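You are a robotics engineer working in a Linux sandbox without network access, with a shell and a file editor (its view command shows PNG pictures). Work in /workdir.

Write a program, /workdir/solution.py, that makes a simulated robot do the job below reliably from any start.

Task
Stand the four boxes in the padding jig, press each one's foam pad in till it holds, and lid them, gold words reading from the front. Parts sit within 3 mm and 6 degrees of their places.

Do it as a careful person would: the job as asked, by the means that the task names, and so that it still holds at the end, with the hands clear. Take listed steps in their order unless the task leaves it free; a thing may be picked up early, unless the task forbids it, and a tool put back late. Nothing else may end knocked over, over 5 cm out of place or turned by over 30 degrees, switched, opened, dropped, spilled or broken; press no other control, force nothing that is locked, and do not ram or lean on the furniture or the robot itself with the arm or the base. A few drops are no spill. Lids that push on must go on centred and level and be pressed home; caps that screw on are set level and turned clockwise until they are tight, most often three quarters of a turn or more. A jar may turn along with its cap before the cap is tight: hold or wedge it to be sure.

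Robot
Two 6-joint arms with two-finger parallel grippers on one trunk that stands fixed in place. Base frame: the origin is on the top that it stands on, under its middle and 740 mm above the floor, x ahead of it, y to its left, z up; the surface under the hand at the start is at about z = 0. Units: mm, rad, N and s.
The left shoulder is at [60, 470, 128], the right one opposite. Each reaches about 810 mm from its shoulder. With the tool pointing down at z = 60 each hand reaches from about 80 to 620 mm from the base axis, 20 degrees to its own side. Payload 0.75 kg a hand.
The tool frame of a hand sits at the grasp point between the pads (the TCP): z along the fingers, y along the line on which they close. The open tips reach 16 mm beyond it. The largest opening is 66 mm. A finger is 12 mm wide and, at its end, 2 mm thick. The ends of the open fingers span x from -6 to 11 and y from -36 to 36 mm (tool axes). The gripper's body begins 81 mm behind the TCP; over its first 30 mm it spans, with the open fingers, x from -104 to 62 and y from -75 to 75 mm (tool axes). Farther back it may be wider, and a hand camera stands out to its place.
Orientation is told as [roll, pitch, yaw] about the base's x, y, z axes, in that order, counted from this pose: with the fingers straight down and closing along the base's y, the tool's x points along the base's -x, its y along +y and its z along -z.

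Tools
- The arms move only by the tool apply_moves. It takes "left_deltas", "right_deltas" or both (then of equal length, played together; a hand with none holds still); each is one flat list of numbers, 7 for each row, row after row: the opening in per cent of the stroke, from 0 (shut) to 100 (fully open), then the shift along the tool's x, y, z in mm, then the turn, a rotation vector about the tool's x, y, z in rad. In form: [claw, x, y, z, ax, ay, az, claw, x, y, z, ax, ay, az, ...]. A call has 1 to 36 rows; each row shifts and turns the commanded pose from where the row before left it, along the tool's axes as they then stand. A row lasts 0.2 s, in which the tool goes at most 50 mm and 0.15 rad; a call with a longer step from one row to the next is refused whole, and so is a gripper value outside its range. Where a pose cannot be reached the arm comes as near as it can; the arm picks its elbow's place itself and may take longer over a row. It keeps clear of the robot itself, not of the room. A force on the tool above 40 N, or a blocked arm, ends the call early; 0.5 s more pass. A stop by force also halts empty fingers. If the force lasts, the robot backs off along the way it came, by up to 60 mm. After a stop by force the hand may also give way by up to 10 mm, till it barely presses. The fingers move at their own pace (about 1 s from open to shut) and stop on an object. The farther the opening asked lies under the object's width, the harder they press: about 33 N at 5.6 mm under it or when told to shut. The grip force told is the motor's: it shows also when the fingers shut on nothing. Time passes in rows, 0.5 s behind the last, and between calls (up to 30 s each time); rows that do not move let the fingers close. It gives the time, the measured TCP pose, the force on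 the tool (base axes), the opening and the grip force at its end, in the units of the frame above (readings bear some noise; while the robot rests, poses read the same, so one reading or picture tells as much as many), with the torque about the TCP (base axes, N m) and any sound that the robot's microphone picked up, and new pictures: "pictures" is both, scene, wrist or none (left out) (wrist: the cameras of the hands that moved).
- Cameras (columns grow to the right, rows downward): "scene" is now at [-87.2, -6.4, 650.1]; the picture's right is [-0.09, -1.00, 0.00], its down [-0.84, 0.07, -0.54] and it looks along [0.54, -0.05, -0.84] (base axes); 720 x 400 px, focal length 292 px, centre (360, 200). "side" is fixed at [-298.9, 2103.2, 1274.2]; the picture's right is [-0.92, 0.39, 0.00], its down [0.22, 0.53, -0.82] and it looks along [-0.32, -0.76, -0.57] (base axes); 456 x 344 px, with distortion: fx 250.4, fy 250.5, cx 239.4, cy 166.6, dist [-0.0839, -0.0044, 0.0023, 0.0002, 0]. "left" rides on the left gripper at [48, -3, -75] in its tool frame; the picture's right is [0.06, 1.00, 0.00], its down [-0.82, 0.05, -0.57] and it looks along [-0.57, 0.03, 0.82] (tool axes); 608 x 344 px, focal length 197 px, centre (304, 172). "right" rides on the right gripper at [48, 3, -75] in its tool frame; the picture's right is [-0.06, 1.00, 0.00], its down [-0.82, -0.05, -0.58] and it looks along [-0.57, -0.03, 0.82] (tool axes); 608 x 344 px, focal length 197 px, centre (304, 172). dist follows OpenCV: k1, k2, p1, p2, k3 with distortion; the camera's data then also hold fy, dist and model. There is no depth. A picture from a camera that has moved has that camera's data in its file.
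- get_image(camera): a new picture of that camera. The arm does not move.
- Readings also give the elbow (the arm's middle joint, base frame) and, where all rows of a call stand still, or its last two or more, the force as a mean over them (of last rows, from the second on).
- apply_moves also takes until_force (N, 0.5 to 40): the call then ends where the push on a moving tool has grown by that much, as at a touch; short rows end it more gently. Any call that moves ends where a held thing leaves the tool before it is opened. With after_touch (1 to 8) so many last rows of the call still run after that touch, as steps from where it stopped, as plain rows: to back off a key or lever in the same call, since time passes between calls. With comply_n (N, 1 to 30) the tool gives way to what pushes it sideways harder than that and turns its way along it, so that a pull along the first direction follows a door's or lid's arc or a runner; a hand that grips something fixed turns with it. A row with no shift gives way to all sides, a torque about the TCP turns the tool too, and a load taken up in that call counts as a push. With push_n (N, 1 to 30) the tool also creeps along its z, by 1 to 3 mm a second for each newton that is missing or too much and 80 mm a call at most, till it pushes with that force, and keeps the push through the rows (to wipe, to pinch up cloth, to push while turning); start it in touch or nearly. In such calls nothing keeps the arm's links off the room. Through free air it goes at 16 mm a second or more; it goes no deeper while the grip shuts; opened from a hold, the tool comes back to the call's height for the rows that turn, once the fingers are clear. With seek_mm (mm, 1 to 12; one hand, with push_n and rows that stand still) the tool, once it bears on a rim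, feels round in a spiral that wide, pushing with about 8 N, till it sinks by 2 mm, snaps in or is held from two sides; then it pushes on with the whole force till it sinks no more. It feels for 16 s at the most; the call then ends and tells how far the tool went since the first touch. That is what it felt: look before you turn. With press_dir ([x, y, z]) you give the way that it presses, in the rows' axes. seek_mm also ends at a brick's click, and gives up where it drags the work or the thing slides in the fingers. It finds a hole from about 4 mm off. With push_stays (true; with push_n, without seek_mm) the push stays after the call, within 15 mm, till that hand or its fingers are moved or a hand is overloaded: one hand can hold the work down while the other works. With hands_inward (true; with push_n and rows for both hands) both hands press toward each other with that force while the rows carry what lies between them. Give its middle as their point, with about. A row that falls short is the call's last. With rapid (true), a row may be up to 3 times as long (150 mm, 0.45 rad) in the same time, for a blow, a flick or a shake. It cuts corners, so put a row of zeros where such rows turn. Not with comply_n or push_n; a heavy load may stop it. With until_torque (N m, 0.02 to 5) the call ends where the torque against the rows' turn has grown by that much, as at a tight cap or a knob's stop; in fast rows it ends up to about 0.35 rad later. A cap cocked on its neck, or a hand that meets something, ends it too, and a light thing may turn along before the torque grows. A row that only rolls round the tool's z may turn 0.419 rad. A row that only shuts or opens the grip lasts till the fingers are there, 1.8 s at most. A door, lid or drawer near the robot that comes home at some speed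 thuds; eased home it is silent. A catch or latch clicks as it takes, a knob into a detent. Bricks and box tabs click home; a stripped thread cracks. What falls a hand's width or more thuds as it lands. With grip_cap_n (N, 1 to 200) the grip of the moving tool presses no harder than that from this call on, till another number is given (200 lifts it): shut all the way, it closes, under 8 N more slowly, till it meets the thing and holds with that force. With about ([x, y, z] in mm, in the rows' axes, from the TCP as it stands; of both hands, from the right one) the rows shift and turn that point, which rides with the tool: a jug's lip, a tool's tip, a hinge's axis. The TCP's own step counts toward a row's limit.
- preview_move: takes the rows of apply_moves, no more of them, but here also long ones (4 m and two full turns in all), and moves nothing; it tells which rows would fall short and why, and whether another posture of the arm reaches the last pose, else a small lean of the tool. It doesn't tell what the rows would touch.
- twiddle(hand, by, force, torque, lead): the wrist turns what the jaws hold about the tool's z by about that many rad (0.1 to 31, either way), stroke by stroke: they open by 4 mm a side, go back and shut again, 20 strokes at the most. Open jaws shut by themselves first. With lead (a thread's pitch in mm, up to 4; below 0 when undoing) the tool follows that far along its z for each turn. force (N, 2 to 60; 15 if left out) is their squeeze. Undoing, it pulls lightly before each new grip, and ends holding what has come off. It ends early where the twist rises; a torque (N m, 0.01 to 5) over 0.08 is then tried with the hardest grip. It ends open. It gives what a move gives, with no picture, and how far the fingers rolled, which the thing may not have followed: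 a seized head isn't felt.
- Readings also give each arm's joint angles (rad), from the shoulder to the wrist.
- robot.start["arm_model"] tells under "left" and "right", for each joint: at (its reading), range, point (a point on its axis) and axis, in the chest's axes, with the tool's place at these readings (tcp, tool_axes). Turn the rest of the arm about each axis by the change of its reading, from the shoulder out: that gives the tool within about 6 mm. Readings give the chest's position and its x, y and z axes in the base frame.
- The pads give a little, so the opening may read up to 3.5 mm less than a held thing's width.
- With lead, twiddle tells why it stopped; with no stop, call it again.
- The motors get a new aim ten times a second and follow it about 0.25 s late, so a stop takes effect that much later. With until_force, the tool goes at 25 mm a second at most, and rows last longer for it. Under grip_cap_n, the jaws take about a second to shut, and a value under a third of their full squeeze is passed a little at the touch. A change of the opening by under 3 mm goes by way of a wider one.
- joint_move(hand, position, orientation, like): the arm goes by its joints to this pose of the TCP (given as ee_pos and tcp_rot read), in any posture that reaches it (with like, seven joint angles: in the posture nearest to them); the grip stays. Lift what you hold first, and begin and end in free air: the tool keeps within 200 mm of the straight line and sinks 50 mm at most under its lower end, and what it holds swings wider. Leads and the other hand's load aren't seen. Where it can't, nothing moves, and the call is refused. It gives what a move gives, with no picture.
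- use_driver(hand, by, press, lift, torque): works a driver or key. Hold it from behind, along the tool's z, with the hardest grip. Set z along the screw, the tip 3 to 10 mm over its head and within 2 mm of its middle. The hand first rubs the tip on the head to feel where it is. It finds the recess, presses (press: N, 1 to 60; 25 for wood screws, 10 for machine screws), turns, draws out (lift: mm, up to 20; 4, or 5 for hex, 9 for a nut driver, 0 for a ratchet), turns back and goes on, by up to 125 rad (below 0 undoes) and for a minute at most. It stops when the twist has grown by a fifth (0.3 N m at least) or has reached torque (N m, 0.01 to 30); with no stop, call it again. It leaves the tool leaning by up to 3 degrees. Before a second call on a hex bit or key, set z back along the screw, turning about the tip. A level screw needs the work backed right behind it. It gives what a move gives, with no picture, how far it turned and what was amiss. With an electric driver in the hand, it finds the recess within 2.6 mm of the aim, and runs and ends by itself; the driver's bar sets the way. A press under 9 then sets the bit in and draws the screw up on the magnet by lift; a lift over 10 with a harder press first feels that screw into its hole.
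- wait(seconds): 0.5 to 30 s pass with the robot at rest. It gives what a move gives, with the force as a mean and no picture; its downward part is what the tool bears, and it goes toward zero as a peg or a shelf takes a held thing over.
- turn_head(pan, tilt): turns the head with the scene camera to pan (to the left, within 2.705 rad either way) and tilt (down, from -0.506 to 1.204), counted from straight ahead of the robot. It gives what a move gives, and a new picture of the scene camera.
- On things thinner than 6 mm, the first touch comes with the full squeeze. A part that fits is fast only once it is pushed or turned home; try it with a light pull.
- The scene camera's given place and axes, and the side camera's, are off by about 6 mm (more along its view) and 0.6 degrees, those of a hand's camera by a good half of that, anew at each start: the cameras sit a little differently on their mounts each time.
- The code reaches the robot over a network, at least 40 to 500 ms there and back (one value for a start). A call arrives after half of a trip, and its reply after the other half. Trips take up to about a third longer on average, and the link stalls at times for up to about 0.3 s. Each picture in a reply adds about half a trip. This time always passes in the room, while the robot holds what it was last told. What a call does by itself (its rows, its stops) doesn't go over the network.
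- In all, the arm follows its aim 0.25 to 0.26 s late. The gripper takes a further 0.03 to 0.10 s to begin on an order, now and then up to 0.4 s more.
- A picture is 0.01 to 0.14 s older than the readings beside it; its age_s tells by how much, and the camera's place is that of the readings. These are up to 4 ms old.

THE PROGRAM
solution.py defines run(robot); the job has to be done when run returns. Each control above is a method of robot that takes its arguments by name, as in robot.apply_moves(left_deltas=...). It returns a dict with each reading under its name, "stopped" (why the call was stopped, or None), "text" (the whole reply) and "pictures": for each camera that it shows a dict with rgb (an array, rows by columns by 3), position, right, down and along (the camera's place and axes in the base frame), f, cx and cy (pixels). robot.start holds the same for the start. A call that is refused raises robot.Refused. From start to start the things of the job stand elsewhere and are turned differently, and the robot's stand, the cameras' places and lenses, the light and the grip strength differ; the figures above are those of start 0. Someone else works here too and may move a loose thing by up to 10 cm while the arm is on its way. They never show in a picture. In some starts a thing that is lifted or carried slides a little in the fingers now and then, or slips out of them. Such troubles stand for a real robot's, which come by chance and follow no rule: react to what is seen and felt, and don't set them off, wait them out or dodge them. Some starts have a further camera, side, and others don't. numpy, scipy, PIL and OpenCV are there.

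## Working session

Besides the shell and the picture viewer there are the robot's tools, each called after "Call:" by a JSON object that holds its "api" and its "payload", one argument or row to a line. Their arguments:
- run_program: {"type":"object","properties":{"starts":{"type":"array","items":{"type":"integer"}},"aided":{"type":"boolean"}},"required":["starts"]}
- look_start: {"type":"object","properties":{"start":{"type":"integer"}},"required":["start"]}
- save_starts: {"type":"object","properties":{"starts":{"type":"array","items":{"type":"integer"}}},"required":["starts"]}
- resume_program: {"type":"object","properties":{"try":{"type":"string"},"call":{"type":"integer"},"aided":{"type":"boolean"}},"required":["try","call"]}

Start 0 reads:
t: 0.0
left_ee_pos: [302.9, 182.6, 274.8]
left_tcp_rot: [0.012, 0.009, -0.003]
left_ft_force: [-0.7, 0.3, -0.2]
left_wrist_torque: [0.0, 0.0, 0.0]
left_gripper_width: 66.0
left_grip_force: 0.1
left_joint angles: [0.869, 0.082, 0.0, 1.312, 0.0, 1.761, 0.866]
left_elbow: [114.0, 405.8, 422.0]
right_ee_pos: [351.9, -34.3, 210.8]
right_tcp_rot: [-0.012, 0.007, 0.002]
right_ft_force: [0.8, -0.8, -0.6]
right_wrist_torque: [0.01, 0.04, 0.0]
right_gripper_width: 66.0
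right_grip_force: 0.1
right_joint angles: [0.981, 0.723, 0.0, 0.518, 0.0, 1.915, 0.977]
right_elbow: [195.0, -268.0, 314.0]
chest position: [-0.1, -0.2, 127.9]
chest axes: [[1.0, 0.0004, 0.0], [-0.0004, 1.0, 0.0], [0.0, 0.0, 1.0]]
head pan, tilt: [-0.087, 0.997]
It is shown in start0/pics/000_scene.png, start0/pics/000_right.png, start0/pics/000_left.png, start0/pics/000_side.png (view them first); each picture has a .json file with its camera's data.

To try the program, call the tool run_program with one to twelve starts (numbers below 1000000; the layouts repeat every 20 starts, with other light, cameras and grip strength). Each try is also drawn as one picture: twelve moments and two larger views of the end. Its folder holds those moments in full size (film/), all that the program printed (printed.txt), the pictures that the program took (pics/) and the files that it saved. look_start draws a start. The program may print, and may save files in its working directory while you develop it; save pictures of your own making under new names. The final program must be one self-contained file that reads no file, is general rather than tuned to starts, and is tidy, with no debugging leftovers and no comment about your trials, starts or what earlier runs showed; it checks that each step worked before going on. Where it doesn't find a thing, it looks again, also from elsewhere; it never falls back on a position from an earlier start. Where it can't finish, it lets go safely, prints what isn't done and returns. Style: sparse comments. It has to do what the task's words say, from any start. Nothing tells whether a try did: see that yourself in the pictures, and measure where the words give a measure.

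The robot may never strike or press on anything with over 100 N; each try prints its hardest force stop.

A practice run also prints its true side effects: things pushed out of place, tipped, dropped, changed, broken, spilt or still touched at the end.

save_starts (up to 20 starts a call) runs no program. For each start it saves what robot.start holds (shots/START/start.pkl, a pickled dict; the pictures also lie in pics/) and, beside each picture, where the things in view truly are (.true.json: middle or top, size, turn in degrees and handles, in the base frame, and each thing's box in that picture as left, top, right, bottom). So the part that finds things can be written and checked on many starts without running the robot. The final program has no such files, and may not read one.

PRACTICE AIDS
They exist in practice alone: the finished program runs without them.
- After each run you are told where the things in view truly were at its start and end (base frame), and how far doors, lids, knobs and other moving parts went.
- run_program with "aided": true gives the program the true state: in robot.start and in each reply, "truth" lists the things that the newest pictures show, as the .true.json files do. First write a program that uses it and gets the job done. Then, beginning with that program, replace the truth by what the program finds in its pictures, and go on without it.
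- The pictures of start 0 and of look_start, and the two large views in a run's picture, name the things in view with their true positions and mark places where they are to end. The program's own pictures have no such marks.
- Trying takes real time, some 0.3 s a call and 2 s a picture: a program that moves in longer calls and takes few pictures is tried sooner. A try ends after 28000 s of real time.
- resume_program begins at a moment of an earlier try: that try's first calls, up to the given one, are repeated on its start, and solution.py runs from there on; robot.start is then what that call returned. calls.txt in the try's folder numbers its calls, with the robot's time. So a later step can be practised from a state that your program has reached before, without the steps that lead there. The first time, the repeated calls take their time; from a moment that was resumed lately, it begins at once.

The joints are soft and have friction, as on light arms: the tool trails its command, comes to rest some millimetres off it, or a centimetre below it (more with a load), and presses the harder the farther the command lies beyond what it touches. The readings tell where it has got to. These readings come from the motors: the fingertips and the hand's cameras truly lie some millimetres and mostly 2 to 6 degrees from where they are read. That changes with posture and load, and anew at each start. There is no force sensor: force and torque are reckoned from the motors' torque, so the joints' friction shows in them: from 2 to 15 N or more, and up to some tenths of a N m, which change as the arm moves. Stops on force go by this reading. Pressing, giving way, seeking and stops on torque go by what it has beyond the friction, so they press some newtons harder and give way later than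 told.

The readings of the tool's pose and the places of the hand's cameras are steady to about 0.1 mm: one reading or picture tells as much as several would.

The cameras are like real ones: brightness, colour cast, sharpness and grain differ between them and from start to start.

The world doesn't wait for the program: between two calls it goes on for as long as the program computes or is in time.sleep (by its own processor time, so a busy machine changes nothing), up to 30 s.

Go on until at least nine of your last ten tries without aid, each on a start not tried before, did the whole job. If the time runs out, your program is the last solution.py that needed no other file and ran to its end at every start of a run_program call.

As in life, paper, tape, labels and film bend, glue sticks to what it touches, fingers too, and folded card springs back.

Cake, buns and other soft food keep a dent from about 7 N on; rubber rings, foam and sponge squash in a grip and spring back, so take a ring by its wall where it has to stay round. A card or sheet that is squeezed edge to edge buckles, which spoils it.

```bash
cd /workdir; ls -laR . | head -50; cat start0/pics/*.json; nproc; free -g; python3 -c "import cv2, scipy, numpy; print(cv2.__version__, scipy.__version__, numpy.__version__)"
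```

```text
.:
total 16
drwxr-xr-x  4 agent agent 4096 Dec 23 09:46 .
drwxr-xr-x 22 root  root  4096 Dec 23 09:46 ..
drwxr-xr-x  2 agent agent 4096 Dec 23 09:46 pics
drwxr-xr-x  3 agent agent 4096 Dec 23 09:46 start0

./pics:
total 8
drwxr-xr-x 2 agent agent 4096 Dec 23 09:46 .
drwxr-xr-x 4 agent agent 4096 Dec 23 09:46 ..

./start0:
total 12
drwxr-xr-x 3 agent agent 4096 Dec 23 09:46 .
drwxr-xr-x 4 agent agent 4096 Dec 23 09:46 ..
drwxr-xr-x 2 agent agent 4096 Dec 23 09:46 pics

./start0/pics:
total 1268
drwxr-xr-x 2 agent agent   4096 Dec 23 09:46 .
drwxr-xr-x 3 agent agent   4096 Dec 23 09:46 ..
-rw-r--r-- 1 agent agent    193 Jan  1  1970 000_left.json
-rw-r--r-- 1 agent agent 358698 Jan  1  1970 000_left.png
-rw-r--r-- 1 agent agent    197 Jan  1  1970 000_right.json
-rw-r--r-- 1 agent agent 267569 Jan  1  1970 000_right.png
-rw-r--r-- 1 agent agent    195 Jan  1  1970 000_scene.json
-rw-r--r-- 1 agent agent 430843 Jan  1  1970 000_scene.png
-rw-r--r-- 1 agent agent    277 Jan  1  1970 000_side.json
-rw-r--r-- 1 agent agent 206545 Jan  1  1970 000_side.png
{"position": [256.0, 179.1, 349.9], "right": [-0.0557, 0.9983, 0.0126], "down": [0.8219, 0.0387, 0.5685], "along": [0.567, 0.0421, -0.8226], "f": 197.0, "cx": 304.0, "cy": 172.0, "age_s": 0.04}{"position": [303.9, -31.5, 285.3], "right": [0.0581, 0.9983, -0.0131], "down": [0.8205, -0.0402, 0.5703], "along": [0.5687, -0.0439, -0.8213], "f": 197.0, "cx": 304.0, "cy": 172.0, "age_s": 0.043}{"position": [-87.2, -6.4, 650.1], "right": [-0.0864, -0.9963, 0.0], "down": [-0.8364, 0.0725, -0.5432], "along": [0.5412, -0.0469, -0.8396], "f": 291.9, "cx": 360.0, "cy": 200.0, "age_s": 0.033}{"position": [-298.9, 2103.2, 1274.2], "right": [-0.9206, 0.3904, 0.0], "down": [0.2227, 0.5251, -0.8214], "along": [-0.3207, -0.7562, -0.5704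], "f": 250.4, "cx": 239.4, "cy": 166.6, "fy": 250.5, "dist": [-0.0839, -0.0044, 0.0023, 0.0002, 0], "model": "radial", "age_s": 0.097}2
               total        used        free      shared  buff/cache   available
Mem:               3           0           3           0           0           3
Swap:              0           0           0
4.12.0 1.16.1 2.3.5
```

View /workdir/start0/pics/000_scene.png

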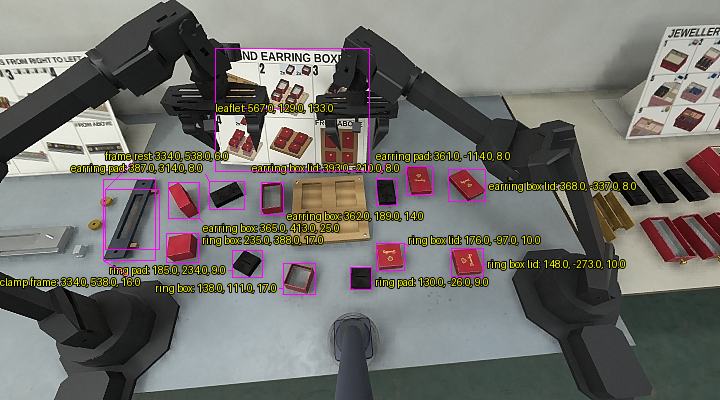

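View /workdir/start0/pics/000_right.png

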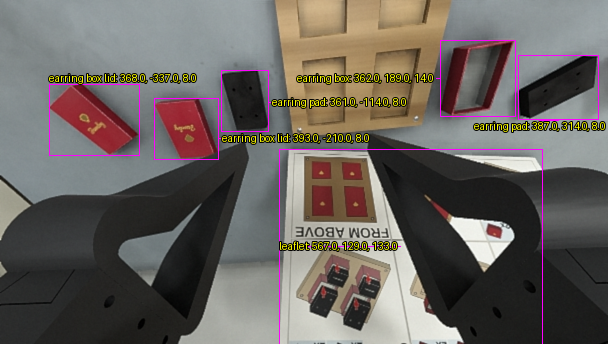

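View /workdir/start0/pics/000_left.png

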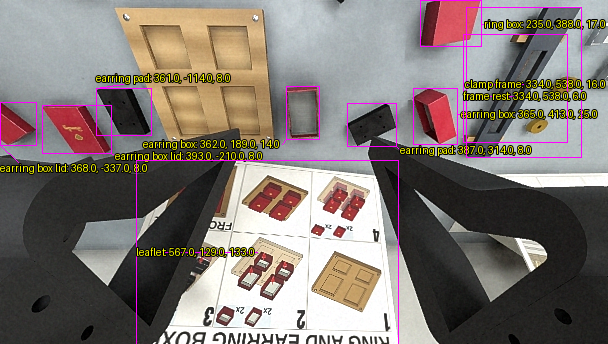

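View /workdir/start0/pics/000_side.png

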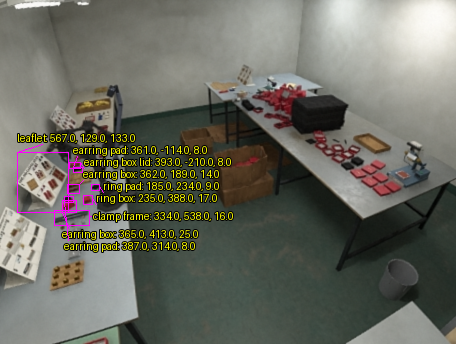

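Call:
{"api": "save_starts", "payload": {
  "starts": [0,1,2,3,4,5,6,7,8,9,10,11,12,13,14,15,16,17,18,19]
}}

```text
shots/0: start.pkl, pics/000_scene.true.json, pics/000_right.true.json, pics/000_left.true.json, pics/000_side.true.json
shots/1: start.pkl, pics/000_scene.true.json, pics/000_right.true.json, pics/000_left.true.json, pics/000_side.true.json
shots/2: start.pkl, pics/000_scene.true.json, pics/000_right.true.json, pics/000_left.true.json, pics/000_side.true.json
shots/3: start.pkl, pics/000_scene.true.json, pics/000_right.true.json, pics/000_left.true.json, pics/000_side.true.json
shots/4: start.pkl, 
shots/5: start.pkl, pics/000_scene.true.json, pics/000_right.true.json, pics/000_left.true.json, pics/000_side.true.json
shots/6: start.pkl, 
shots/7: start.pkl, pics/000_scene.true.json, pics/000_right.true.json, pics/000_left.true.json, pics/000_side.true.json
shots/8: start.pkl, 
shots/9: start.pkl, pics/000_scene.true.json, pics/000_right.true.json, pics/000_left.true.json, pics/000_side.true.json
shots/10: start.pkl, pics/000_scene.true.json, pics/000_right.true.json, pics/000_left.true.json, pics/000_side.true.json
shots/11: start.pkl, 
shots/12: start.pkl, pics/000_scene.true.json, pics/000_right.true.json, pics/000_left.true.json, pics/000_side.true.json
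shots/13: start.pkl, pics/000_scene.true.json, pics/000_right.true.json, pics/000_left.true.json, pics/000_side.true.json
shots/14: start.pkl, pics/000_scene.true.json, pics/000_right.true.json, pics/000_left.true.json, pics/000_side.true.json
shots/15: start.pkl, pics/000_scene.true.json, pics/000_right.true.json, pics/000_left.true.json, pics/000_side.true.json
shots/16: start.pkl, 
shots/17: start.pkl, pics/000_scene.true.json, pics/000_right.true.json, pics/000_left.true.json, pics/000_side.true.json
shots/18: start.pkl, pics/000_scene.true.json, pics/000_right.true.json, pics/000_left.true.json, pics/000_side.true.json
shots/19: start.pkl, pics/000_scene.true.json, pics/000_right.true.json, pics/000_left.true.json, pics/000_side.true.json
```

```bash
cd /workdir; ls -la shots/0 shots/0/pics shots/4 shots/4/pics; cat shots/0/pics/000_scene.true.json; python3 -c "
import pickle
s=pickle.load(open('shots/0/start.pkl','rb'))
for k,v in s.items():
    if k=='pictures':
        for c,p in v.items(): print(c,{a:(b if a!='rgb' else b.shape) for a,b in p.items()})
    else: print(k,':',v)
"
```

```text
shots/0:
total 2548
drwxr-xr-x  3 agent agent    4096 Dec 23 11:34 .
drwxr-xr-x 22 agent agent    4096 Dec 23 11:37 ..
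drwxr-xr-x  2 agent agent    4096 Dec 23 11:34 pics
-rw-r--r--  1 agent agent 2594701 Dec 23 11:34 start.pkl

shots/0/pics:
total 1276
drwxr-xr-x 2 agent agent   4096 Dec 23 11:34 .
drwxr-xr-x 3 agent agent   4096 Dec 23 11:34 ..
-rw-r--r-- 1 agent agent    193 Jan  1  1970 000_left.json
-rw-r--r-- 1 agent agent 363931 Jan  1  1970 000_left.png
-rw-r--r-- 1 agent agent   2354 Jan  1  1970 000_left.true.json
-rw-r--r-- 1 agent agent    197 Jan  1  1970 000_right.json
-rw-r--r-- 1 agent agent 270478 Jan  1  1970 000_right.png
-rw-r--r-- 1 agent agent   2246 Jan  1  1970 000_right.true.json
-rw-r--r-- 1 agent agent    195 Jan  1  1970 000_scene.json
-rw-r--r-- 1 agent agent 419604 Jan  1  1970 000_scene.png
-rw-r--r-- 1 agent agent   2512 Jan  1  1970 000_scene.true.json
-rw-r--r-- 1 agent agent    277 Jan  1  1970 000_side.json
-rw-r--r-- 1 agent agent 202923 Jan  1  1970 000_side.png
-rw-r--r-- 1 agent agent   2321 Jan  1  1970 000_side.true.json

shots/4:
total 2548
drwxr-xr-x  3 agent agent    4096 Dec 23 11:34 .
drwxr-xr-x 22 agent agent    4096 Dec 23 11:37 ..
drwxr-xr-x  2 agent agent    4096 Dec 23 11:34 pics
-rw-r--r--  1 agent agent 2594698 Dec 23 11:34 start.pkl

shots/4/pics:
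total 1264
drwxr-xr-x 2 agent agent   4096 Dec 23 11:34 .
drwxr-xr-x 3 agent agent   4096 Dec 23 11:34 ..
-rw-r--r-- 1 agent agent    193 Jan  1  1970 000_left.json
-rw-r--r-- 1 agent agent 319933 Jan  1  1970 000_left.png
-rw-r--r-- 1 agent agent    197 Jan  1  1970 000_right.json
-rw-r--r-- 1 agent agent 256553 Jan  1  1970 000_right.png
-rw-r--r-- 1 agent agent    193 Jan  1  1970 000_scene.json
-rw-r--r-- 1 agent agent 473022 Jan  1  1970 000_scene.png
-rw-r--r-- 1 agent agent    274 Jan  1  1970 000_side.json
-rw-r--r-- 1 agent agent 212876 Jan  1  1970 000_side.png
{"time_s": 0.0, "things": [{"name": "ring box", "centre": [138.0, 111.0, 17.0], "size": [50.0, 50.0, 34.0], "yaw": -109.0, "tilt": 0, "foot_top_z": [0.0, 34.0], "box": [283, 263, 315, 294]}, {"name": "ring box lid", "centre": [176.0, -97.0, 10.0], "size": [55.0, 55.0, 20.0], "yaw": 91.0, "tilt": 0, "foot_top_z": [0.0, 20.0], "box": [376, 243, 404, 270]}, {"name": "ring box", "centre": [235.0, 388.0, 17.0], "size": [50.0, 50.0, 34.0], "yaw": -81.0, "tilt": 180, "foot_top_z": [0.0, 34.0], "box": [166, 233, 198, 262]}, {"name": "ring box lid", "centre": [148.0, -273.0, 10.0], "size": [55.0, 55.0, 20.0], "yaw": 0.0, "tilt": 0, "foot_top_z": [0.0, 20.0], "box": [451, 248, 483, 276]}, {"name": "earring box", "centre": [362.0, 189.0, 14.0], "size": [50.0, 80.0, 28.0], "yaw": -86.0, "tilt": 0, "foot_top_z": [0.0, 28.0], "box": [261, 182, 283, 214]}, {"name": "earring box lid", "centre": [393.0, -210.0, 8.0], "size": [55.0, 85.0, 16.0], "yaw": -91.0, "tilt": 0, "foot_top_z": [0.0, 16.0], "box": [406, 166, 432, 195]}, {"name": "earring box", "centre": [365.0, 413.0, 25.0], "size": [50.0, 80.0, 28.0], "yaw": 113.0, "tilt": 90, "foot_top_z": [0.0, 50.0], "box": [168, 182, 199, 218]}, {"name": "earring box lid", "centre":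 [368.0, -337.0, 8.0], "size": [55.0, 85.0, 16.0], "yaw": 115.0, "tilt": 0, "foot_top_z": [0.0, 16.0], "box": [448, 169, 485, 201]}, {"name": "ring pad", "centre": [185.0, 234.0, 9.0], "size": [45.0, 45.0, 18.0], "yaw": -121.0, "tilt": 0, "foot_top_z": [0.0, 18.0], "box": [232, 250, 262, 277]}, {"name": "ring pad", "centre": [130.0, -26.0, 9.0], "size": [45.0, 45.0, 18.0], "yaw": -97.0, "tilt": 0, "foot_top_z": [0.0, 18.0], "box": [350, 267, 371, 289]}, {"name": "earring pad", "centre": [387.0, 314.0, 8.0], "size": [45.0, 75.0, 16.0], "yaw": 30.0, "tilt": 0, "foot_top_z": [0.0, 16.0], "box": [209, 181, 244, 209]}, {"name": "earring pad", "centre": [361.0, -114.0, 8.0], "size": [45.0, 75.0, 16.0], "yaw": -91.0, "tilt": 0, "foot_top_z": [0.0, 16.0], "box": [376, 179, 396, 205]}, {"name": "leaflet", "centre": [567.0, 129.0, 133.0], "size": [420.0, 193.0, 265.0], "yaw": -98.0, "tilt": 0, "foot_top_z": [0.0, 265.0], "box": [215, 48, 369, 171]}, {"name": "clamp frame", "centre": [334.0, 538.0, 16.0], "size": [228.0, 44.0, 8.0], "yaw": 0.0, "tilt": 0, "foot_top_z": [12.0, 20.0], "box": [103, 179, 155, 260]}, {"name": "frame rest", "centre": [334.0, 538.0, 6.0], "size": [70.0, 170.0, 12.0], "yaw": -90.0, "tilt": 0, "foot_top_z": [0.0, 12.0], "box": [105, 189, 159, 249]}]}stopped : None
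text : t: 0.0
left_ee_pos: [302.9, 182.6, 274.8]
left_tcp_rot: [0.012, 0.009, -0.003]
left_ft_force: [-0.7, 0.3, -0.2]
left_wrist_torque: [0.0, 0.0, 0.0]
left_gripper_width: 66.0
left_grip_force: 0.1
left_joint angles: [0.869, 0.082, 0.0, 1.312, 0.0, 1.761, 0.866]
left_elbow: [114.0, 405.8, 422.0]
right_ee_pos: [351.9, -34.3, 210.8]
right_tcp_rot: [-0.012, 0.007, 0.002]
right_ft_force: [0.8, -0.8, -0.6]
right_wrist_torque: [0.01, 0.04, 0.0]
right_gripper_width: 66.0
right_grip_force: 0.1
right_joint angles: [0.981, 0.723, 0.0, 0.518, 0.0, 1.915, 0.977]
right_elbow: [195.0, -268.0, 314.0]
chest position: [-0.1, -0.2, 127.9]
chest axes: [[1.0, 0.0004, 0.0], [-0.0004, 1.0, 0.0], [0.0, 0.0, 1.0]]
head pan, tilt: [-0.087, 0.997]
t : 0.0
left_ee_pos : [302.9, 182.6, 274.8]
left_tcp_rot : [0.012, 0.009, -0.003]
left_ft_force : [-0.7, 0.3, -0.2]
left_wrist_torque : [0.0, 0.0, 0.0]
left_gripper_width : 66.0
left_grip_force : 0.1
left_joint angles : [0.869, 0.082, 0.0, 1.312, 0.0, 1.761, 0.866]
left_elbow : [114.0, 405.8, 422.0]
right_ee_pos : [351.9, -34.3, 210.8]
right_tcp_rot : [-0.012, 0.007, 0.002]
right_ft_force : [0.8, -0.8, -0.6]
right_wrist_torque : [0.01, 0.04, 0.0]
right_gripper_width : 66.0
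right_grip_force : 0.1
right_joint angles : [0.981, 0.723, 0.0, 0.518, 0.0, 1.915, 0.977]
right_elbow : [195.0, -268.0, 314.0]
chest position : [-0.1, -0.2, 127.9]
chest axes : [[1.0, 0.0004, 0.0], [-0.0004, 1.0, 0.0], [0.0, 0.0, 1.0]]
head pan, tilt : [-0.087, 0.997]
scene {'position': array([-87.2,  -6.4, 650.1]), 'right': array([-0.0864, -0.9963,  0.    ]), 'down': array([-0.8364,  0.0725, -0.5432]), 'along': array([ 0.5412, -0.0469, -0.8396]), 'f': 291.9, 'cx': 360.0, 'cy': 200.0, 'age_s': 0.033, 'rgb': (400, 720, 3)}
right {'position': array([303.9, -31.5, 285.3]), 'right': array([ 0.0581,  0.9983, -0.0131]), 'down': array([ 0.8205, -0.0402,  0.5703]), 'along': array([ 0.5687, -0.0439, -0.8213]), 'f': 197.0, 'cx': 304.0, 'cy': 172.0, 'age_s': 0.043, 'rgb': (344, 608, 3)}
left {'position': array([256. , 179.1, 349.9]), 'right': array([-0.0557,  0.9983,  0.0126]), 'down': array([0.8219, 0.0387, 0.5685]), 'along': array([ 0.567 ,  0.0421, -0.8226]), 'f': 197.0, 'cx': 304.0, 'cy': 172.0, 'age_s': 0.04, 'rgb': (344, 608, 3)}
side {'position': array([-298.9, 2103.2, 1274.2]), 'right': array([-0.9206,  0.3904,  0.    ]), 'down': array([ 0.2227,  0.5251, -0.8214]), 'along': array([-0.3207, -0.7562, -0.5704]), 'f': 250.4, 'cx': 239.4, 'cy': 166.6, 'fy': 250.5, 'dist': array([-0.0839, -0.0044,  0.0023,  0.0002,  0.    ]), 'model': 'radial', 'age_s': 0.097, 'rgb': (344, 456, 3)}
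arm_model : {'left': {'at': [0.8697, 0.0829, 0.0, 1.31266, -0.00017, 1.76156, 0.86516], 'range': [[-3.05433, 3.05433], [-1.81514, 1.22173], [0.0, 0.0], [0.03491, 3.10669], [-3.05433, 3.05433], [-1.8326, 2.19911], [-3.05433, 3.05433]], 'point': [[60.0, 470.0, -48.0], [60.0, 470.0, 0.0], [60.0, 470.0, 0.0], [114.3, 405.7, 294.1], [241.3, 255.2, 329.0], [304.9, 180.0, 346.4], [303.8, 181.2, 241.7]], 'axis': [[0.0, 0.0, -1.0], [0.7641, 0.6451, 0.0], [0.0, 0.0, 0.0], [0.7641, 0.6451, 0.0], [-0.6352, 0.7524, -0.1744], [0.7641, 0.6451, 0.0002], [0.0098, -0.0119, 0.9999]], 'slides': [False, False, False, False, False, False, False], 'tcp': [303.0, 182.3, 146.7], 'tool_axes': [[-1.0, 0.0036, 0.009], [0.0037, 0.9999, 0.0119], [-0.009, 0.0119, -0.9999]]}, 'right': {'at': [0.98088, 0.72309, 0.0, 0.51924, -0.00087, 1.9141, 0.97791], 'range': [[-3.05433, 3.05433], [-1.81514, 1.22173], [0.0, 0.0], [0.03491, 3.10669], [-3.05433, 3.05433], [-1.8326, 2.19911], [-3.05433, 3.05433]], 'point': [[60.0, -470.0, -48.0], [60.0, -470.0, 0.0], [60.0, -470.0, 0.0], [195.3, -267.9, 185.6], [300.6, -110.6, 250.1], [353.2, -32.0, 282.4], [352.4, -33.3, 177.6]], 'axis': [[0.0, 0.0, 1.0], [-0.831, 0.5563, 0.0], [0.0, 0.0, 0.0], [-0.831, 0.5563, 0.0], [0.5265, 0.7866, 0.3227], [-0.8309, 0.5565, -0.0008], [-0.0075, -0.0127, -0.9999]], 'slides': [False, False, False, False, False, False, False], 'tcp': [351.8, -34.5, 82.7], 'tool_axes': [[-1.0, -0.0019, 0.0068], [-0.0019, 0.9999, -0.0127], [-0.0067, -0.0127, -0.9999]]}}
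```

```bash
cd /workdir; mkdir -p view; cat > /tmp/a.py <<'E'
import pickle, json, os, numpy as np, cv2
for s in range(20):
    st=pickle.load(open(f'shots/{s}/start.pkl','rb'))
    print('==',s, list(st['pictures']), st['left_ee_pos'], st['right_ee_pos'], st['head pan, tilt'], st['chest position'], st['pictures']['scene']['position'], st['pictures']['scene']['f'], st['pictures']['left']['f'])
    seen={}
    for c in ['scene','left','right','side']:
        p=f'shots/{s}/pics/000_{c}.true.json'
        if os.path.exists(p):
            for t in json.load(open(p))['things']:
                seen[(t['name'],tuple(t['centre']))]=t
    for k,t in sorted(seen.items()):
        print('   ',t['name'],t['centre'],t['size'],t['yaw'],t['tilt'], {a:b for a,b in t.items() if a not in('name','centre','size','yaw','tilt','box','foot_top_z')})
for g in range(5):
    ims=[cv2.imread(f'shots/{s}/pics/000_scene.png') for s in range(4*g,4*g+4)]
    cv2.imwrite(f'view/sc{g}.png',np.vstack([np.hstack(ims[:2]),np.hstack(ims[2:])]))
E
python3 /tmp/a.py
```

```text
== 0 ['scene', 'right', 'left', 'side'] [302.9, 182.6, 274.8] [351.9, -34.3, 210.8] [-0.087, 0.997] [-0.1, -0.2, 127.9] [-87.2  -6.4 650.1] 291.9 197.0
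    clamp frame [334.0, 538.0, 16.0] [228.0, 44.0, 8.0] 0.0 0 {}
    earring box [362.0, 189.0, 14.0] [50.0, 80.0, 28.0] -86.0 0 {}
    earring box [365.0, 413.0, 25.0] [50.0, 80.0, 28.0] 113.0 90 {}
    earring box lid [368.0, -337.0, 8.0] [55.0, 85.0, 16.0] 115.0 0 {}
    earring box lid [393.0, -210.0, 8.0] [55.0, 85.0, 16.0] -91.0 0 {}
    earring pad [361.0, -114.0, 8.0] [45.0, 75.0, 16.0] -91.0 0 {}
    earring pad [387.0, 314.0, 8.0] [45.0, 75.0, 16.0] 30.0 0 {}
    frame rest [334.0, 538.0, 6.0] [70.0, 170.0, 12.0] -90.0 0 {}
    leaflet [567.0, 129.0, 133.0] [420.0, 193.0, 265.0] -98.0 0 {}
    ring box [138.0, 111.0, 17.0] [50.0, 50.0, 34.0] -109.0 0 {}
    ring box [235.0, 388.0, 17.0] [50.0, 50.0, 34.0] -81.0 180 {}
    ring box lid [148.0, -273.0, 10.0] [55.0, 55.0, 20.0] 0.0 0 {}
    ring box lid [176.0, -97.0, 10.0] [55.0, 55.0, 20.0] 91.0 0 {}
    ring pad [130.0, -26.0, 9.0] [45.0, 45.0, 18.0] -97.0 0 {}
    ring pad [185.0, 234.0, 9.0] [45.0, 45.0, 18.0] -121.0 0 {}
== 1 ['scene', 'right', 'left', 'side'] [344.4, 73.1, 211.1] [323.0, -303.8, 291.7] [-0.223, 1.047] [0.2, -0.2, 128.1] [-92.1 -15.4 646.5] 280.5 197.0
    clamp frame [334.0, 438.0, 16.0] [228.0, 44.0, 8.0] 0.0 0 {}
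    earring box [386.0, 265.0, 25.0] [50.0, 80.0, 28.0] 93.0 90 {}
    earring box [446.0, 53.0, 14.0] [50.0, 80.0, 28.0] -127.0 0 {}
    earring box lid [377.0, -412.0, 8.0] [55.0, 85.0, 16.0] 84.0 0 {}
    earring box lid [405.0, -320.0, 8.0] [55.0, 85.0, 16.0] -87.0 0 {}
    earring pad [374.0, 155.0, 8.0] [45.0, 75.0, 16.0] -87.0 0 {}
    earring pad [427.0, -205.0, 8.0] [45.0, 75.0, 16.0] -130.0 0 {}
    frame rest [334.0, 438.0, 6.0] [70.0, 170.0, 12.0] -90.0 0 {}
    leaflet [619.0, -172.0, 133.0] [420.0, 193.0, 265.0] -88.0 0 {}
    ring box [168.0, 62.0, 17.0] [50.0, 50.0, 34.0] -131.0 0 {}
    ring box [255.0, 298.0, 17.0] [50.0, 50.0, 34.0] -98.0 180 {}
    ring box lid [207.0, -287.0, 10.0] [55.0, 55.0, 20.0] -89.0 0 {}
    ring box lid [227.0, -434.0, 10.0] [55.0, 55.0, 20.0] -25.0 0 {}
    ring pad [249.0, 154.0, 9.0] [45.0, 45.0, 18.0] -108.0 0 {}
    ring pad [284.0, -204.0, 9.0] [45.0, 45.0, 18.0] 50.0 0 {}
== 2 ['scene', 'right', 'left', 'side'] [288.3, 10.4, 210.7] [312.7, -278.0, 339.7] [-0.215, 1.122] [0.0, 0.1, 128.2] [-97.4 -13.7 641.4] 272.2 197.0
    earring box [350.0, 104.0, 14.0] [50.0, 80.0, 28.0] -86.0 0 {}
    earring box [478.0, 246.0, 25.0] [50.0, 80.0, 28.0] 129.0 90 {}
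    earring box lid [369.0, -317.0, 8.0] [55.0, 85.0, 16.0] -84.0 0 {}
    earring box lid [490.0, -414.0, 8.0] [55.0, 85.0, 16.0] 65.0 0 {}
    earring pad [367.0, -227.0, 8.0] [45.0, 75.0, 16.0] -76.0 0 {}
    earring pad [375.0, 221.0, 8.0] [45.0, 75.0, 16.0] 63.0 0 {}
    leaflet [561.0, -70.0, 133.0] [420.0, 193.0, 265.0] -96.0 0 {}
    ring box [148.0, 65.0, 17.0] [50.0, 50.0, 34.0] -89.0 0 {}
    ring box [161.0, 262.0, 17.0] [50.0, 50.0, 34.0] -69.0 180 {}
    ring box lid [186.0, -312.0, 10.0] [55.0, 55.0, 20.0] -120.0 0 {}
    ring box lid [219.0, -427.0, 10.0] [55.0, 55.0, 20.0] 41.0 0 {}
    ring pad [152.0, -202.0, 9.0] [45.0, 45.0, 18.0] -70.0 0 {}
    ring pad [259.0, 199.0, 9.0] [45.0, 45.0, 18.0] -100.0 0 {}
== 3 ['scene', 'right', 'left', 'side'] [325.6, 133.9, 211.5] [311.3, -166.8, 258.0] [-0.281, 0.99] [-0.2, 0.0, 127.9] [-89.3 -20.5 650.7] 242.6 197.0
    clamp frame [334.0, 438.0, 16.0] [228.0, 44.0, 8.0] 0.0 0 {}
    earring box [354.0, 297.0, 25.0] [50.0, 80.0, 28.0] 103.0 90 {}
    earring box [376.0, 91.0, 14.0] [50.0, 80.0, 28.0] -100.0 0 {}
    earring box lid [363.0, -433.0, 8.0] [55.0, 85.0, 16.0] 73.0 0 {}
    earring box lid [456.0, -295.0, 8.0] [55.0, 85.0, 16.0] -99.0 0 {}
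    earring pad [368.0, 196.0, 8.0] [45.0, 75.0, 16.0] -158.0 0 {}
    earring pad [377.0, -196.0, 8.0] [45.0, 75.0, 16.0] -99.0 0 {}
    frame rest [334.0, 438.0, 6.0] [70.0, 170.0, 12.0] -90.0 0 {}
    leaflet [544.0, -19.0, 133.0] [420.0, 193.0, 265.0] -88.0 0 {}
    ring box [145.0, 257.0, 17.0] [50.0, 50.0, 34.0] -128.0 180 {}
    ring box [211.0, 75.0, 17.0] [50.0, 50.0, 34.0] -105.0 0 {}
    ring box lid [134.0, -265.0, 10.0] [55.0, 55.0, 20.0] 92.0 0 {}
    ring box lid [330.0, -331.0, 10.0] [55.0, 55.0, 20.0] 24.0 0 {}
    ring pad [144.0, -108.0, 9.0] [45.0, 45.0, 18.0] -69.0 0 {}
    ring pad [277.0, 156.0, 9.0] [45.0, 45.0, 18.0] -84.0 0 {}
    thumb nut [319.0, 525.0, 7.0] [27.0, 27.0, 14.0] 90.0 0 {}
== 4 ['scene', 'right', 'left', 'side'] [351.1, 32.8, 210.6] [289.2, -202.3, 284.6] [0.021, 1.077] [0.1, 0.1, 128.1] [-92.5   1.4 644.4] 275.0 197.0
== 5 ['scene', 'right', 'left', 'side'] [343.1, 238.8, 266.2] [335.3, -110.8, 238.1] [-0.028, 1.023] [-0.1, -0.1, 127.9] [-88.8  -2.1 648.1] 296.8 197.0
    clamp frame [334.0, 538.0, 16.0] [228.0, 44.0, 8.0] 0.0 0 {}
    earring box [388.0, 177.0, 14.0] [50.0, 80.0, 28.0] 115.0 0 {}
    earring box [422.0, 395.0, 25.0] [50.0, 80.0, 28.0] 104.0 90 {}
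    earring box lid [418.0, -301.0, 8.0] [55.0, 85.0, 16.0] 88.0 0 {}
    earring box lid [464.0, -194.0, 8.0] [55.0, 85.0, 16.0] -87.0 0 {}
    earring pad [360.0, 264.0, 8.0] [45.0, 75.0, 16.0] -86.0 0 {}
    earring pad [373.0, -111.0, 8.0] [45.0, 75.0, 16.0] -77.0 0 {}
    frame rest [334.0, 538.0, 6.0] [70.0, 170.0, 12.0] -90.0 0 {}
    leaflet [588.0, 86.0, 133.0] [420.0, 193.0, 265.0] -100.0 0 {}
    ring box [161.0, 316.0, 17.0] [50.0, 50.0, 34.0] -118.0 180 {}
    ring box [231.0, 198.0, 17.0] [50.0, 50.0, 34.0] -66.0 0 {}
    ring box lid [153.0, -74.0, 10.0] [55.0, 55.0, 20.0] 167.0 0 {}
    ring box lid [221.0, -332.0, 10.0] [55.0, 55.0, 20.0] 71.0 0 {}
    ring pad [241.0, 291.0, 9.0] [45.0, 45.0, 18.0] -81.0 0 {}
    ring pad [275.0, -137.0, 9.0] [45.0, 45.0, 18.0] -70.0 0 {}
== 6 ['scene', 'right', 'left', 'side'] [342.9, 80.2, 211.0] [310.9, -166.8, 263.4] [-0.288, 1.101] [-0.0, -0.1, 128.1] [-97.1 -18.6 642.8] 318.6 197.0
== 7 ['scene', 'right', 'left', 'side'] [330.6, 122.5, 211.8] [292.6, -198.4, 299.4] [-0.045, 1.045] [-0.1, -0.0, 127.9] [-90.4  -3.2 646.5] 329.8 197.0
    clamp frame [334.0, 438.0, 16.0] [228.0, 44.0, 8.0] 0.0 0 {}
    earring box [384.0, 61.0, 14.0] [50.0, 80.0, 28.0] -92.0 0 {}
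    earring box [427.0, 306.0, 25.0] [50.0, 80.0, 28.0] 88.0 90 {}
    earring box lid [428.0, -422.0, 8.0] [55.0, 85.0, 16.0] 65.0 0 {}
    earring box lid [438.0, -301.0, 8.0] [55.0, 85.0, 16.0] -93.0 0 {}
    earring pad [347.0, 215.0, 8.0] [45.0, 75.0, 16.0] -100.0 0 {}
    earring pad [364.0, -226.0, 8.0] [45.0, 75.0, 16.0] -84.0 0 {}
    frame rest [334.0, 438.0, 6.0] [70.0, 170.0, 12.0] -90.0 0 {}
    leaflet [563.0, 10.0, 133.0] [420.0, 193.0, 265.0] -84.0 0 {}
    ring box [188.0, 282.0, 17.0] [50.0, 50.0, 34.0] -77.0 180 {}
    ring box [272.0, 104.0, 17.0] [50.0, 50.0, 34.0] -89.0 0 {}
    ring box lid [162.0, -228.0, 10.0] [55.0, 55.0, 20.0] -129.0 0 {}
    ring box lid [321.0, -328.0, 10.0] [55.0, 55.0, 20.0] 32.0 0 {}
    ring pad [154.0, 134.0, 9.0] [45.0, 45.0, 18.0] -112.0 0 {}
    ring pad [262.0, -235.0, 9.0] [45.0, 45.0, 18.0] -86.0 0 {}
== 8 ['scene', 'right', 'left', 'side'] [356.1, 217.8, 212.0] [345.7, -69.5, 210.4] [0.253, 1.079] [-0.1, -0.2, 128.0] [-94.8  16.8 644.4] 273.0 197.0
== 9 ['scene', 'right', 'left', 'side'] [368.9, 194.7, 212.1] [340.9, -90.8, 210.9] [0.248, 1.091] [0.1, 0.0, 127.8] [-95.6  16.3 643.5] 269.5 197.0
    clamp frame [334.0, 538.0, 16.0] [228.0, 44.0, 8.0] 0.0 0 {}
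    earring box [385.0, 405.0, 25.0] [50.0, 80.0, 28.0] 101.0 90 {}
    earring box [405.0, 208.0, 14.0] [50.0, 80.0, 28.0] -95.0 0 {}
    earring box lid [358.0, -292.0, 8.0] [55.0, 85.0, 16.0] 84.0 0 {}
    earring box lid [444.0, -202.0, 8.0] [55.0, 85.0, 16.0] -97.0 0 {}
    earring pad [344.0, -91.0, 8.0] [45.0, 75.0, 16.0] -88.0 0 {}
    earring pad [344.0, 290.0, 8.0] [45.0, 75.0, 16.0] -79.0 0 {}
    frame rest [334.0, 538.0, 6.0] [70.0, 170.0, 12.0] -90.0 0 {}
    leaflet [578.0, 120.0, 133.0] [420.0, 193.0, 265.0] -86.0 0 {}
    ring box [261.0, 383.0, 17.0] [50.0, 50.0, 34.0] -140.0 180 {}
    ring box [292.0, 200.0, 17.0] [50.0, 50.0, 34.0] -117.0 0 {}
    ring box lid [142.0, -137.0, 10.0] [55.0, 55.0, 20.0] -90.0 0 {}
    ring box lid [195.0, -306.0, 10.0] [55.0, 55.0, 20.0] 21.0 0 {}
    ring pad [140.0, 217.0, 9.0] [45.0, 45.0, 18.0] -57.0 0 {}
    ring pad [311.0, -182.0, 9.0] [45.0, 45.0, 18.0] -50.0 0 {}
== 10 ['scene', 'right', 'left', 'side'] [303.7, 180.9, 250.1] [265.6, -111.5, 212.2] [-0.168, 1.157] [-0.0, -0.1, 128.2] [-99.5 -10.2 639.2] 244.9 197.0
    clamp frame [334.0, 538.0, 16.0] [228.0, 44.0, 8.0] 0.0 0 {}
    earring box [410.0, 201.0, 14.0] [50.0, 80.0, 28.0] -128.0 0 {}
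    earring box [450.0, 366.0, 25.0] [50.0, 80.0, 28.0] 94.0 90 {}
    earring box lid [363.0, -206.0, 8.0] [55.0, 85.0, 16.0] -98.0 0 {}
    earring box lid [438.0, -334.0, 8.0] [55.0, 85.0, 16.0] -117.0 0 {}
    earring pad [291.0, 197.0, 8.0] [45.0, 75.0, 16.0] -75.0 0 {}
    earring pad [388.0, -104.0, 8.0] [45.0, 75.0, 16.0] -100.0 0 {}
    frame rest [334.0, 538.0, 6.0] [70.0, 170.0, 12.0] -90.0 0 {}
    leaflet [592.0, 33.0, 133.0] [420.0, 193.0, 265.0] -96.0 0 {}
    ring box [160.0, 104.0, 17.0] [50.0, 50.0, 34.0] 66.0 0 {}
    ring box [323.0, 414.0, 17.0] [50.0, 50.0, 34.0] -112.0 180 {}
    ring box lid [185.0, -203.0, 10.0] [55.0, 55.0, 20.0] -62.0 0 {}
    ring box lid [222.0, -289.0, 10.0] [55.0, 55.0, 20.0] -7.0 0 {}
    ring pad [243.0, 280.0, 9.0] [45.0, 45.0, 18.0] -111.0 0 {}
    ring pad [252.0, -83.0, 9.0] [45.0, 45.0, 18.0] -98.0 0 {}
== 11 ['scene', 'right', 'left', 'side'] [302.0, 182.4, 243.3] [328.4, -126.9, 211.5] [0.215, 1.082] [-0.1, -0.0, 128.0] [-94.5  14.2 644.1] 260.6 197.0
== 12 ['scene', 'right', 'left', 'side'] [370.4, 189.9, 211.6] [378.5, -174.1, 212.4] [-0.168, 1.089] [0.0, -0.2, 127.9] [-94.3 -11.1 643.7] 240.2 197.0
    clamp frame [334.0, 488.0, 16.0] [228.0, 44.0, 8.0] 0.0 0 {}
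    earring box [398.0, 126.0, 14.0] [50.0, 80.0, 28.0] -92.0 0 {}
    earring box [488.0, 306.0, 25.0] [50.0, 80.0, 28.0] 67.0 90 {}
    earring box lid [397.0, -256.0, 8.0] [55.0, 85.0, 16.0] -84.0 0 {}
    earring box lid [465.0, -352.0, 8.0] [55.0, 85.0, 16.0] 104.0 0 {}
    earring pad [275.0, 160.0, 8.0] [45.0, 75.0, 16.0] -96.0 0 {}
    earring pad [337.0, -174.0, 8.0] [45.0, 75.0, 16.0] -84.0 0 {}
    frame rest [334.0, 488.0, 6.0] [70.0, 170.0, 12.0] -90.0 0 {}
    leaflet [601.0, -47.0, 133.0] [420.0, 193.0, 265.0] -92.0 0 {}
    ring box [140.0, 75.0, 17.0] [50.0, 50.0, 34.0] -154.0 0 {}
    ring box [182.0, 267.0, 17.0] [50.0, 50.0, 34.0] -103.0 180 {}
    ring box lid [142.0, -226.0, 10.0] [55.0, 55.0, 20.0] -127.0 0 {}
    ring box lid [324.0, -338.0, 10.0] [55.0, 55.0, 20.0] -6.0 0 {}
    ring pad [186.0, -62.0, 9.0] [45.0, 45.0, 18.0] -118.0 0 {}
    ring pad [327.0, 240.0, 9.0] [45.0, 45.0, 18.0] -127.0 0 {}
    thumb nut [389.0, 575.0, 7.0] [27.0, 27.0, 14.0] 90.0 0 {}
== 13 ['scene', 'right', 'left', 'side'] [346.6, 233.4, 239.6] [336.7, -104.0, 211.0] [0.106, 0.888] [0.0, -0.0, 127.9] [-80.5   8.4 658.4] 306.1 197.0
    clamp frame [334.0, 538.0, 16.0] [228.0, 44.0, 8.0] 0.0 0 {}
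    earring box [376.0, 198.0, 14.0] [50.0, 80.0, 28.0] -140.0 0 {}
    earring box [493.0, 348.0, 25.0] [50.0, 80.0, 28.0] 107.0 90 {}
    earring box lid [408.0, -305.0, 8.0] [55.0, 85.0, 16.0] -78.0 0 {}
    earring box lid [452.0, -213.0, 8.0] [55.0, 85.0, 16.0] -82.0 0 {}
    earring pad [363.0, 295.0, 8.0] [45.0, 75.0, 16.0] -76.0 0 {}
    earring pad [383.0, -113.0, 8.0] [45.0, 75.0, 16.0] -63.0 0 {}
    frame rest [334.0, 538.0, 6.0] [70.0, 170.0, 12.0] -90.0 0 {}
    leaflet [552.0, 76.0, 133.0] [420.0, 193.0, 265.0] -91.0 0 {}
    ring box [224.0, 203.0, 17.0] [50.0, 50.0, 34.0] -120.0 0 {}
    ring box [241.0, 397.0, 17.0] [50.0, 50.0, 34.0] -76.0 180 {}
    ring box lid [155.0, -292.0, 10.0] [55.0, 55.0, 20.0] 4.0 0 {}
    ring box lid [230.0, -196.0, 10.0] [55.0, 55.0, 20.0] -109.0 0 {}
    ring pad [140.0, 224.0, 9.0] [45.0, 45.0, 18.0] -98.0 0 {}
    ring pad [191.0, -19.0, 9.0] [45.0, 45.0, 18.0] -97.0 0 {}
== 14 ['scene', 'right', 'left', 'side'] [338.9, 93.9, 211.0] [375.2, -273.0, 212.6] [-0.017, 1.051] [0.1, -0.1, 128.0] [-90.7  -1.2 646.2] 261.3 197.0
    clamp frame [334.0, 438.0, 16.0] [228.0, 44.0, 8.0] 0.0 0 {}
    earring box [387.0, 115.0, 14.0] [50.0, 80.0, 28.0] -79.0 0 {}
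    earring box [394.0, 322.0, 25.0] [50.0, 80.0, 28.0] -97.0 90 {}
    earring box lid [390.0, -437.0, 8.0] [55.0, 85.0, 16.0] 172.0 0 {}
    earring box lid [449.0, -297.0, 8.0] [55.0, 85.0, 16.0] -80.0 0 {}
    earring pad [416.0, 226.0, 8.0] [45.0, 75.0, 16.0] -98.0 0 {}
    earring pad [470.0, -202.0, 8.0] [45.0, 75.0, 16.0] -88.0 0 {}
    frame rest [334.0, 438.0, 6.0] [70.0, 170.0, 12.0] -90.0 0 {}
    leaflet [587.0, 67.0, 133.0] [420.0, 193.0, 265.0] -92.0 0 {}
    ring box [170.0, 21.0, 17.0] [50.0, 50.0, 34.0] -28.0 0 {}
    ring box [216.0, 294.0, 17.0] [50.0, 50.0, 34.0] -111.0 180 {}
    ring box lid [158.0, -314.0, 10.0] [55.0, 55.0, 20.0] -60.0 0 {}
    ring box lid [298.0, -325.0, 10.0] [55.0, 55.0, 20.0] -20.0 0 {}
    ring pad [178.0, -218.0, 9.0] [45.0, 45.0, 18.0] -61.0 0 {}
    ring pad [272.0, 107.0, 9.0] [45.0, 45.0, 18.0] -92.0 0 {}
== 15 ['scene', 'right', 'left', 'side'] [348.3, 52.2, 210.3] [344.0, -235.9, 212.9] [-0.297, 1.018] [0.0, 0.2, 128.0] [-91.4 -21.1 648.6] 282.8 197.0
    clamp frame [334.0, 438.0, 16.0] [228.0, 44.0, 8.0] 0.0 0 {}
    earring box [353.0, 99.0, 14.0] [50.0, 80.0, 28.0] -156.0 0 {}
    earring box [406.0, 306.0, 25.0] [50.0, 80.0, 28.0] 79.0 90 {}
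    earring box lid [360.0, -413.0, 8.0] [55.0, 85.0, 16.0] 98.0 0 {}
    earring box lid [387.0, -307.0, 8.0] [55.0, 85.0, 16.0] -79.0 0 {}
    earring pad [337.0, 217.0, 8.0] [45.0, 75.0, 16.0] -81.0 0 {}
    earring pad [416.0, -219.0, 8.0] [45.0, 75.0, 16.0] -86.0 0 {}
    frame rest [334.0, 438.0, 6.0] [70.0, 170.0, 12.0] -90.0 0 {}
    leaflet [612.0, -38.0, 133.0] [420.0, 193.0, 265.0] -96.0 0 {}
    ring box [168.0, 98.0, 17.0] [50.0, 50.0, 34.0] -49.0 0 {}
    ring box [176.0, 295.0, 17.0] [50.0, 50.0, 34.0] -86.0 180 {}
    ring box lid [184.0, -218.0, 10.0] [55.0, 55.0, 20.0] -82.0 0 {}
    ring box lid [222.0, -433.0, 10.0] [55.0, 55.0, 20.0] 31.0 0 {}
    ring pad [230.0, 208.0, 9.0] [45.0, 45.0, 18.0] 113.0 0 {}
    ring pad [336.0, -210.0, 9.0] [45.0, 45.0, 18.0] -88.0 0 {}
== 16 ['scene', 'right', 'left', 'side'] [330.1, 124.2, 240.8] [345.2, -234.7, 213.0] [-0.047, 1.044] [0.1, 0.1, 128.2] [-90.2  -3.3 646.7] 299.2 197.0
== 17 ['scene', 'right', 'left', 'side'] [344.1, 75.2, 211.2] [304.6, -177.9, 255.5] [-0.026, 1.051] [-0.0, 0.2, 127.9] [-90.7  -1.9 646.2] 239.9 197.0
    clamp frame [334.0, 438.0, 16.0] [228.0, 44.0, 8.0] 0.0 0 {}
    earring box [362.0, 91.0, 14.0] [50.0, 80.0, 28.0] -87.0 0 {}
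    earring box [441.0, 301.0, 25.0] [50.0, 80.0, 28.0] 106.0 90 {}
    earring box lid [373.0, -302.0, 8.0] [55.0, 85.0, 16.0] -98.0 0 {}
    earring box lid [421.0, -412.0, 8.0] [55.0, 85.0, 16.0] -122.0 0 {}
    earring pad [354.0, -197.0, 8.0] [45.0, 75.0, 16.0] -91.0 0 {}
    earring pad [374.0, 178.0, 8.0] [45.0, 75.0, 16.0] -77.0 0 {}
    frame rest [334.0, 438.0, 6.0] [70.0, 170.0, 12.0] -90.0 0 {}
    leaflet [547.0, -24.0, 133.0] [420.0, 193.0, 265.0] -94.0 0 {}
    ring box [120.0, -16.0, 17.0] [50.0, 50.0, 34.0] -93.0 0 {}
    ring box [347.0, 270.0, 17.0] [50.0, 50.0, 34.0] -103.0 180 {}
    ring box lid [131.0, -315.0, 10.0] [55.0, 55.0, 20.0] 2.0 0 {}
    ring box lid [214.0, -292.0, 10.0] [55.0, 55.0, 20.0] -72.0 0 {}
    ring pad [206.0, -171.0, 9.0] [45.0, 45.0, 18.0] -53.0 0 {}
    ring pad [238.0, 171.0, 9.0] [45.0, 45.0, 18.0] -130.0 0 {}
== 18 ['scene', 'right', 'left', 'side'] [308.7, 171.0, 240.9] [280.2, -68.8, 257.5] [-0.068, 1.038] [-0.1, 0.1, 127.9] [-90.   -4.9 647.1] 303.6 197.0
    clamp frame [284.0, 538.0, 16.0] [228.0, 44.0, 8.0] 0.0 0 {}
    earring box [334.0, 389.0, 25.0] [50.0, 80.0, 28.0] 77.0 90 {}
    earring box [397.0, 182.0, 14.0] [50.0, 80.0, 28.0] -62.0 0 {}
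    earring box lid [345.0, -208.0, 8.0] [55.0, 85.0, 16.0] -79.0 0 {}
    earring box lid [377.0, -324.0, 8.0] [55.0, 85.0, 16.0] 74.0 0 {}
    earring pad [326.0, 303.0, 8.0] [45.0, 75.0, 16.0] -56.0 0 {}
    earring pad [330.0, -107.0, 8.0] [45.0, 75.0, 16.0] 105.0 0 {}
    frame rest [284.0, 538.0, 6.0] [70.0, 170.0, 12.0] -90.0 0 {}
    leaflet [565.0, -48.0, 133.0] [420.0, 193.0, 265.0] -92.0 0 {}
    ring box [120.0, 321.0, 17.0] [50.0, 50.0, 34.0] -120.0 180 {}
    ring box [208.0, 213.0, 17.0] [50.0, 50.0, 34.0] -103.0 0 {}
    ring box lid [131.0, -326.0, 10.0] [55.0, 55.0, 20.0] -26.0 0 {}
    ring box lid [194.0, -217.0, 10.0] [55.0, 55.0, 20.0] -92.0 0 {}
    ring pad [102.0, 167.0, 9.0] [45.0, 45.0, 18.0] -126.0 0 {}
    ring pad [232.0, -111.0, 9.0] [45.0, 45.0, 18.0] -72.0 0 {}
== 19 ['scene', 'right', 'left', 'side'] [389.7, 279.5, 212.7] [395.4, -470.9, 206.8] [0.168, 1.197] [0.0, -0.0, 127.9] [-102.6    9.8  636.9] 308.5 197.0
    clamp frame [284.0, 538.0, 16.0] [228.0, 44.0, 8.0] 0.0 0 {}
    earring box [326.0, 194.0, 14.0] [50.0, 80.0, 28.0] -116.0 0 {}
    earring box [328.0, 365.0, 25.0] [50.0, 80.0, 28.0] 71.0 90 {}
    earring box lid [379.0, -234.0, 8.0] [55.0, 85.0, 16.0] 73.0 0 {}
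    earring box lid [427.0, -131.0, 8.0] [55.0, 85.0, 16.0] -88.0 0 {}
    earring pad [290.0, -95.0, 8.0] [45.0, 75.0, 16.0] -102.0 0 {}
    earring pad [324.0, 284.0, 8.0] [45.0, 75.0, 16.0] -99.0 0 {}
    leaflet [526.0, 144.0, 133.0] [420.0, 193.0, 265.0] -81.0 0 {}
    long divider [199.0, -633.0, 19.0] [161.0, 2.0, 28.0] 0.0 0 {}
    ring box [188.0, 401.0, 17.0] [50.0, 50.0, 34.0] -95.0 180 {}
    ring box [209.0, 197.0, 17.0] [50.0, 50.0, 34.0] -47.0 0 {}
    ring box lid [125.0, -167.0, 10.0] [55.0, 55.0, 20.0] -75.0 0 {}
    ring box lid [158.0, -262.0, 10.0] [55.0, 55.0, 20.0] -13.0 0 {}
    ring pad [110.0, -72.0, 9.0] [45.0, 45.0, 18.0] -84.0 0 {}
    ring pad [126.0, 274.0, 9.0] [45.0, 45.0, 18.0] -111.0 0 {}
    short divider [199.0, -665.0, 19.0] [103.0, 2.0, 28.0] 0.0 0 {}
```

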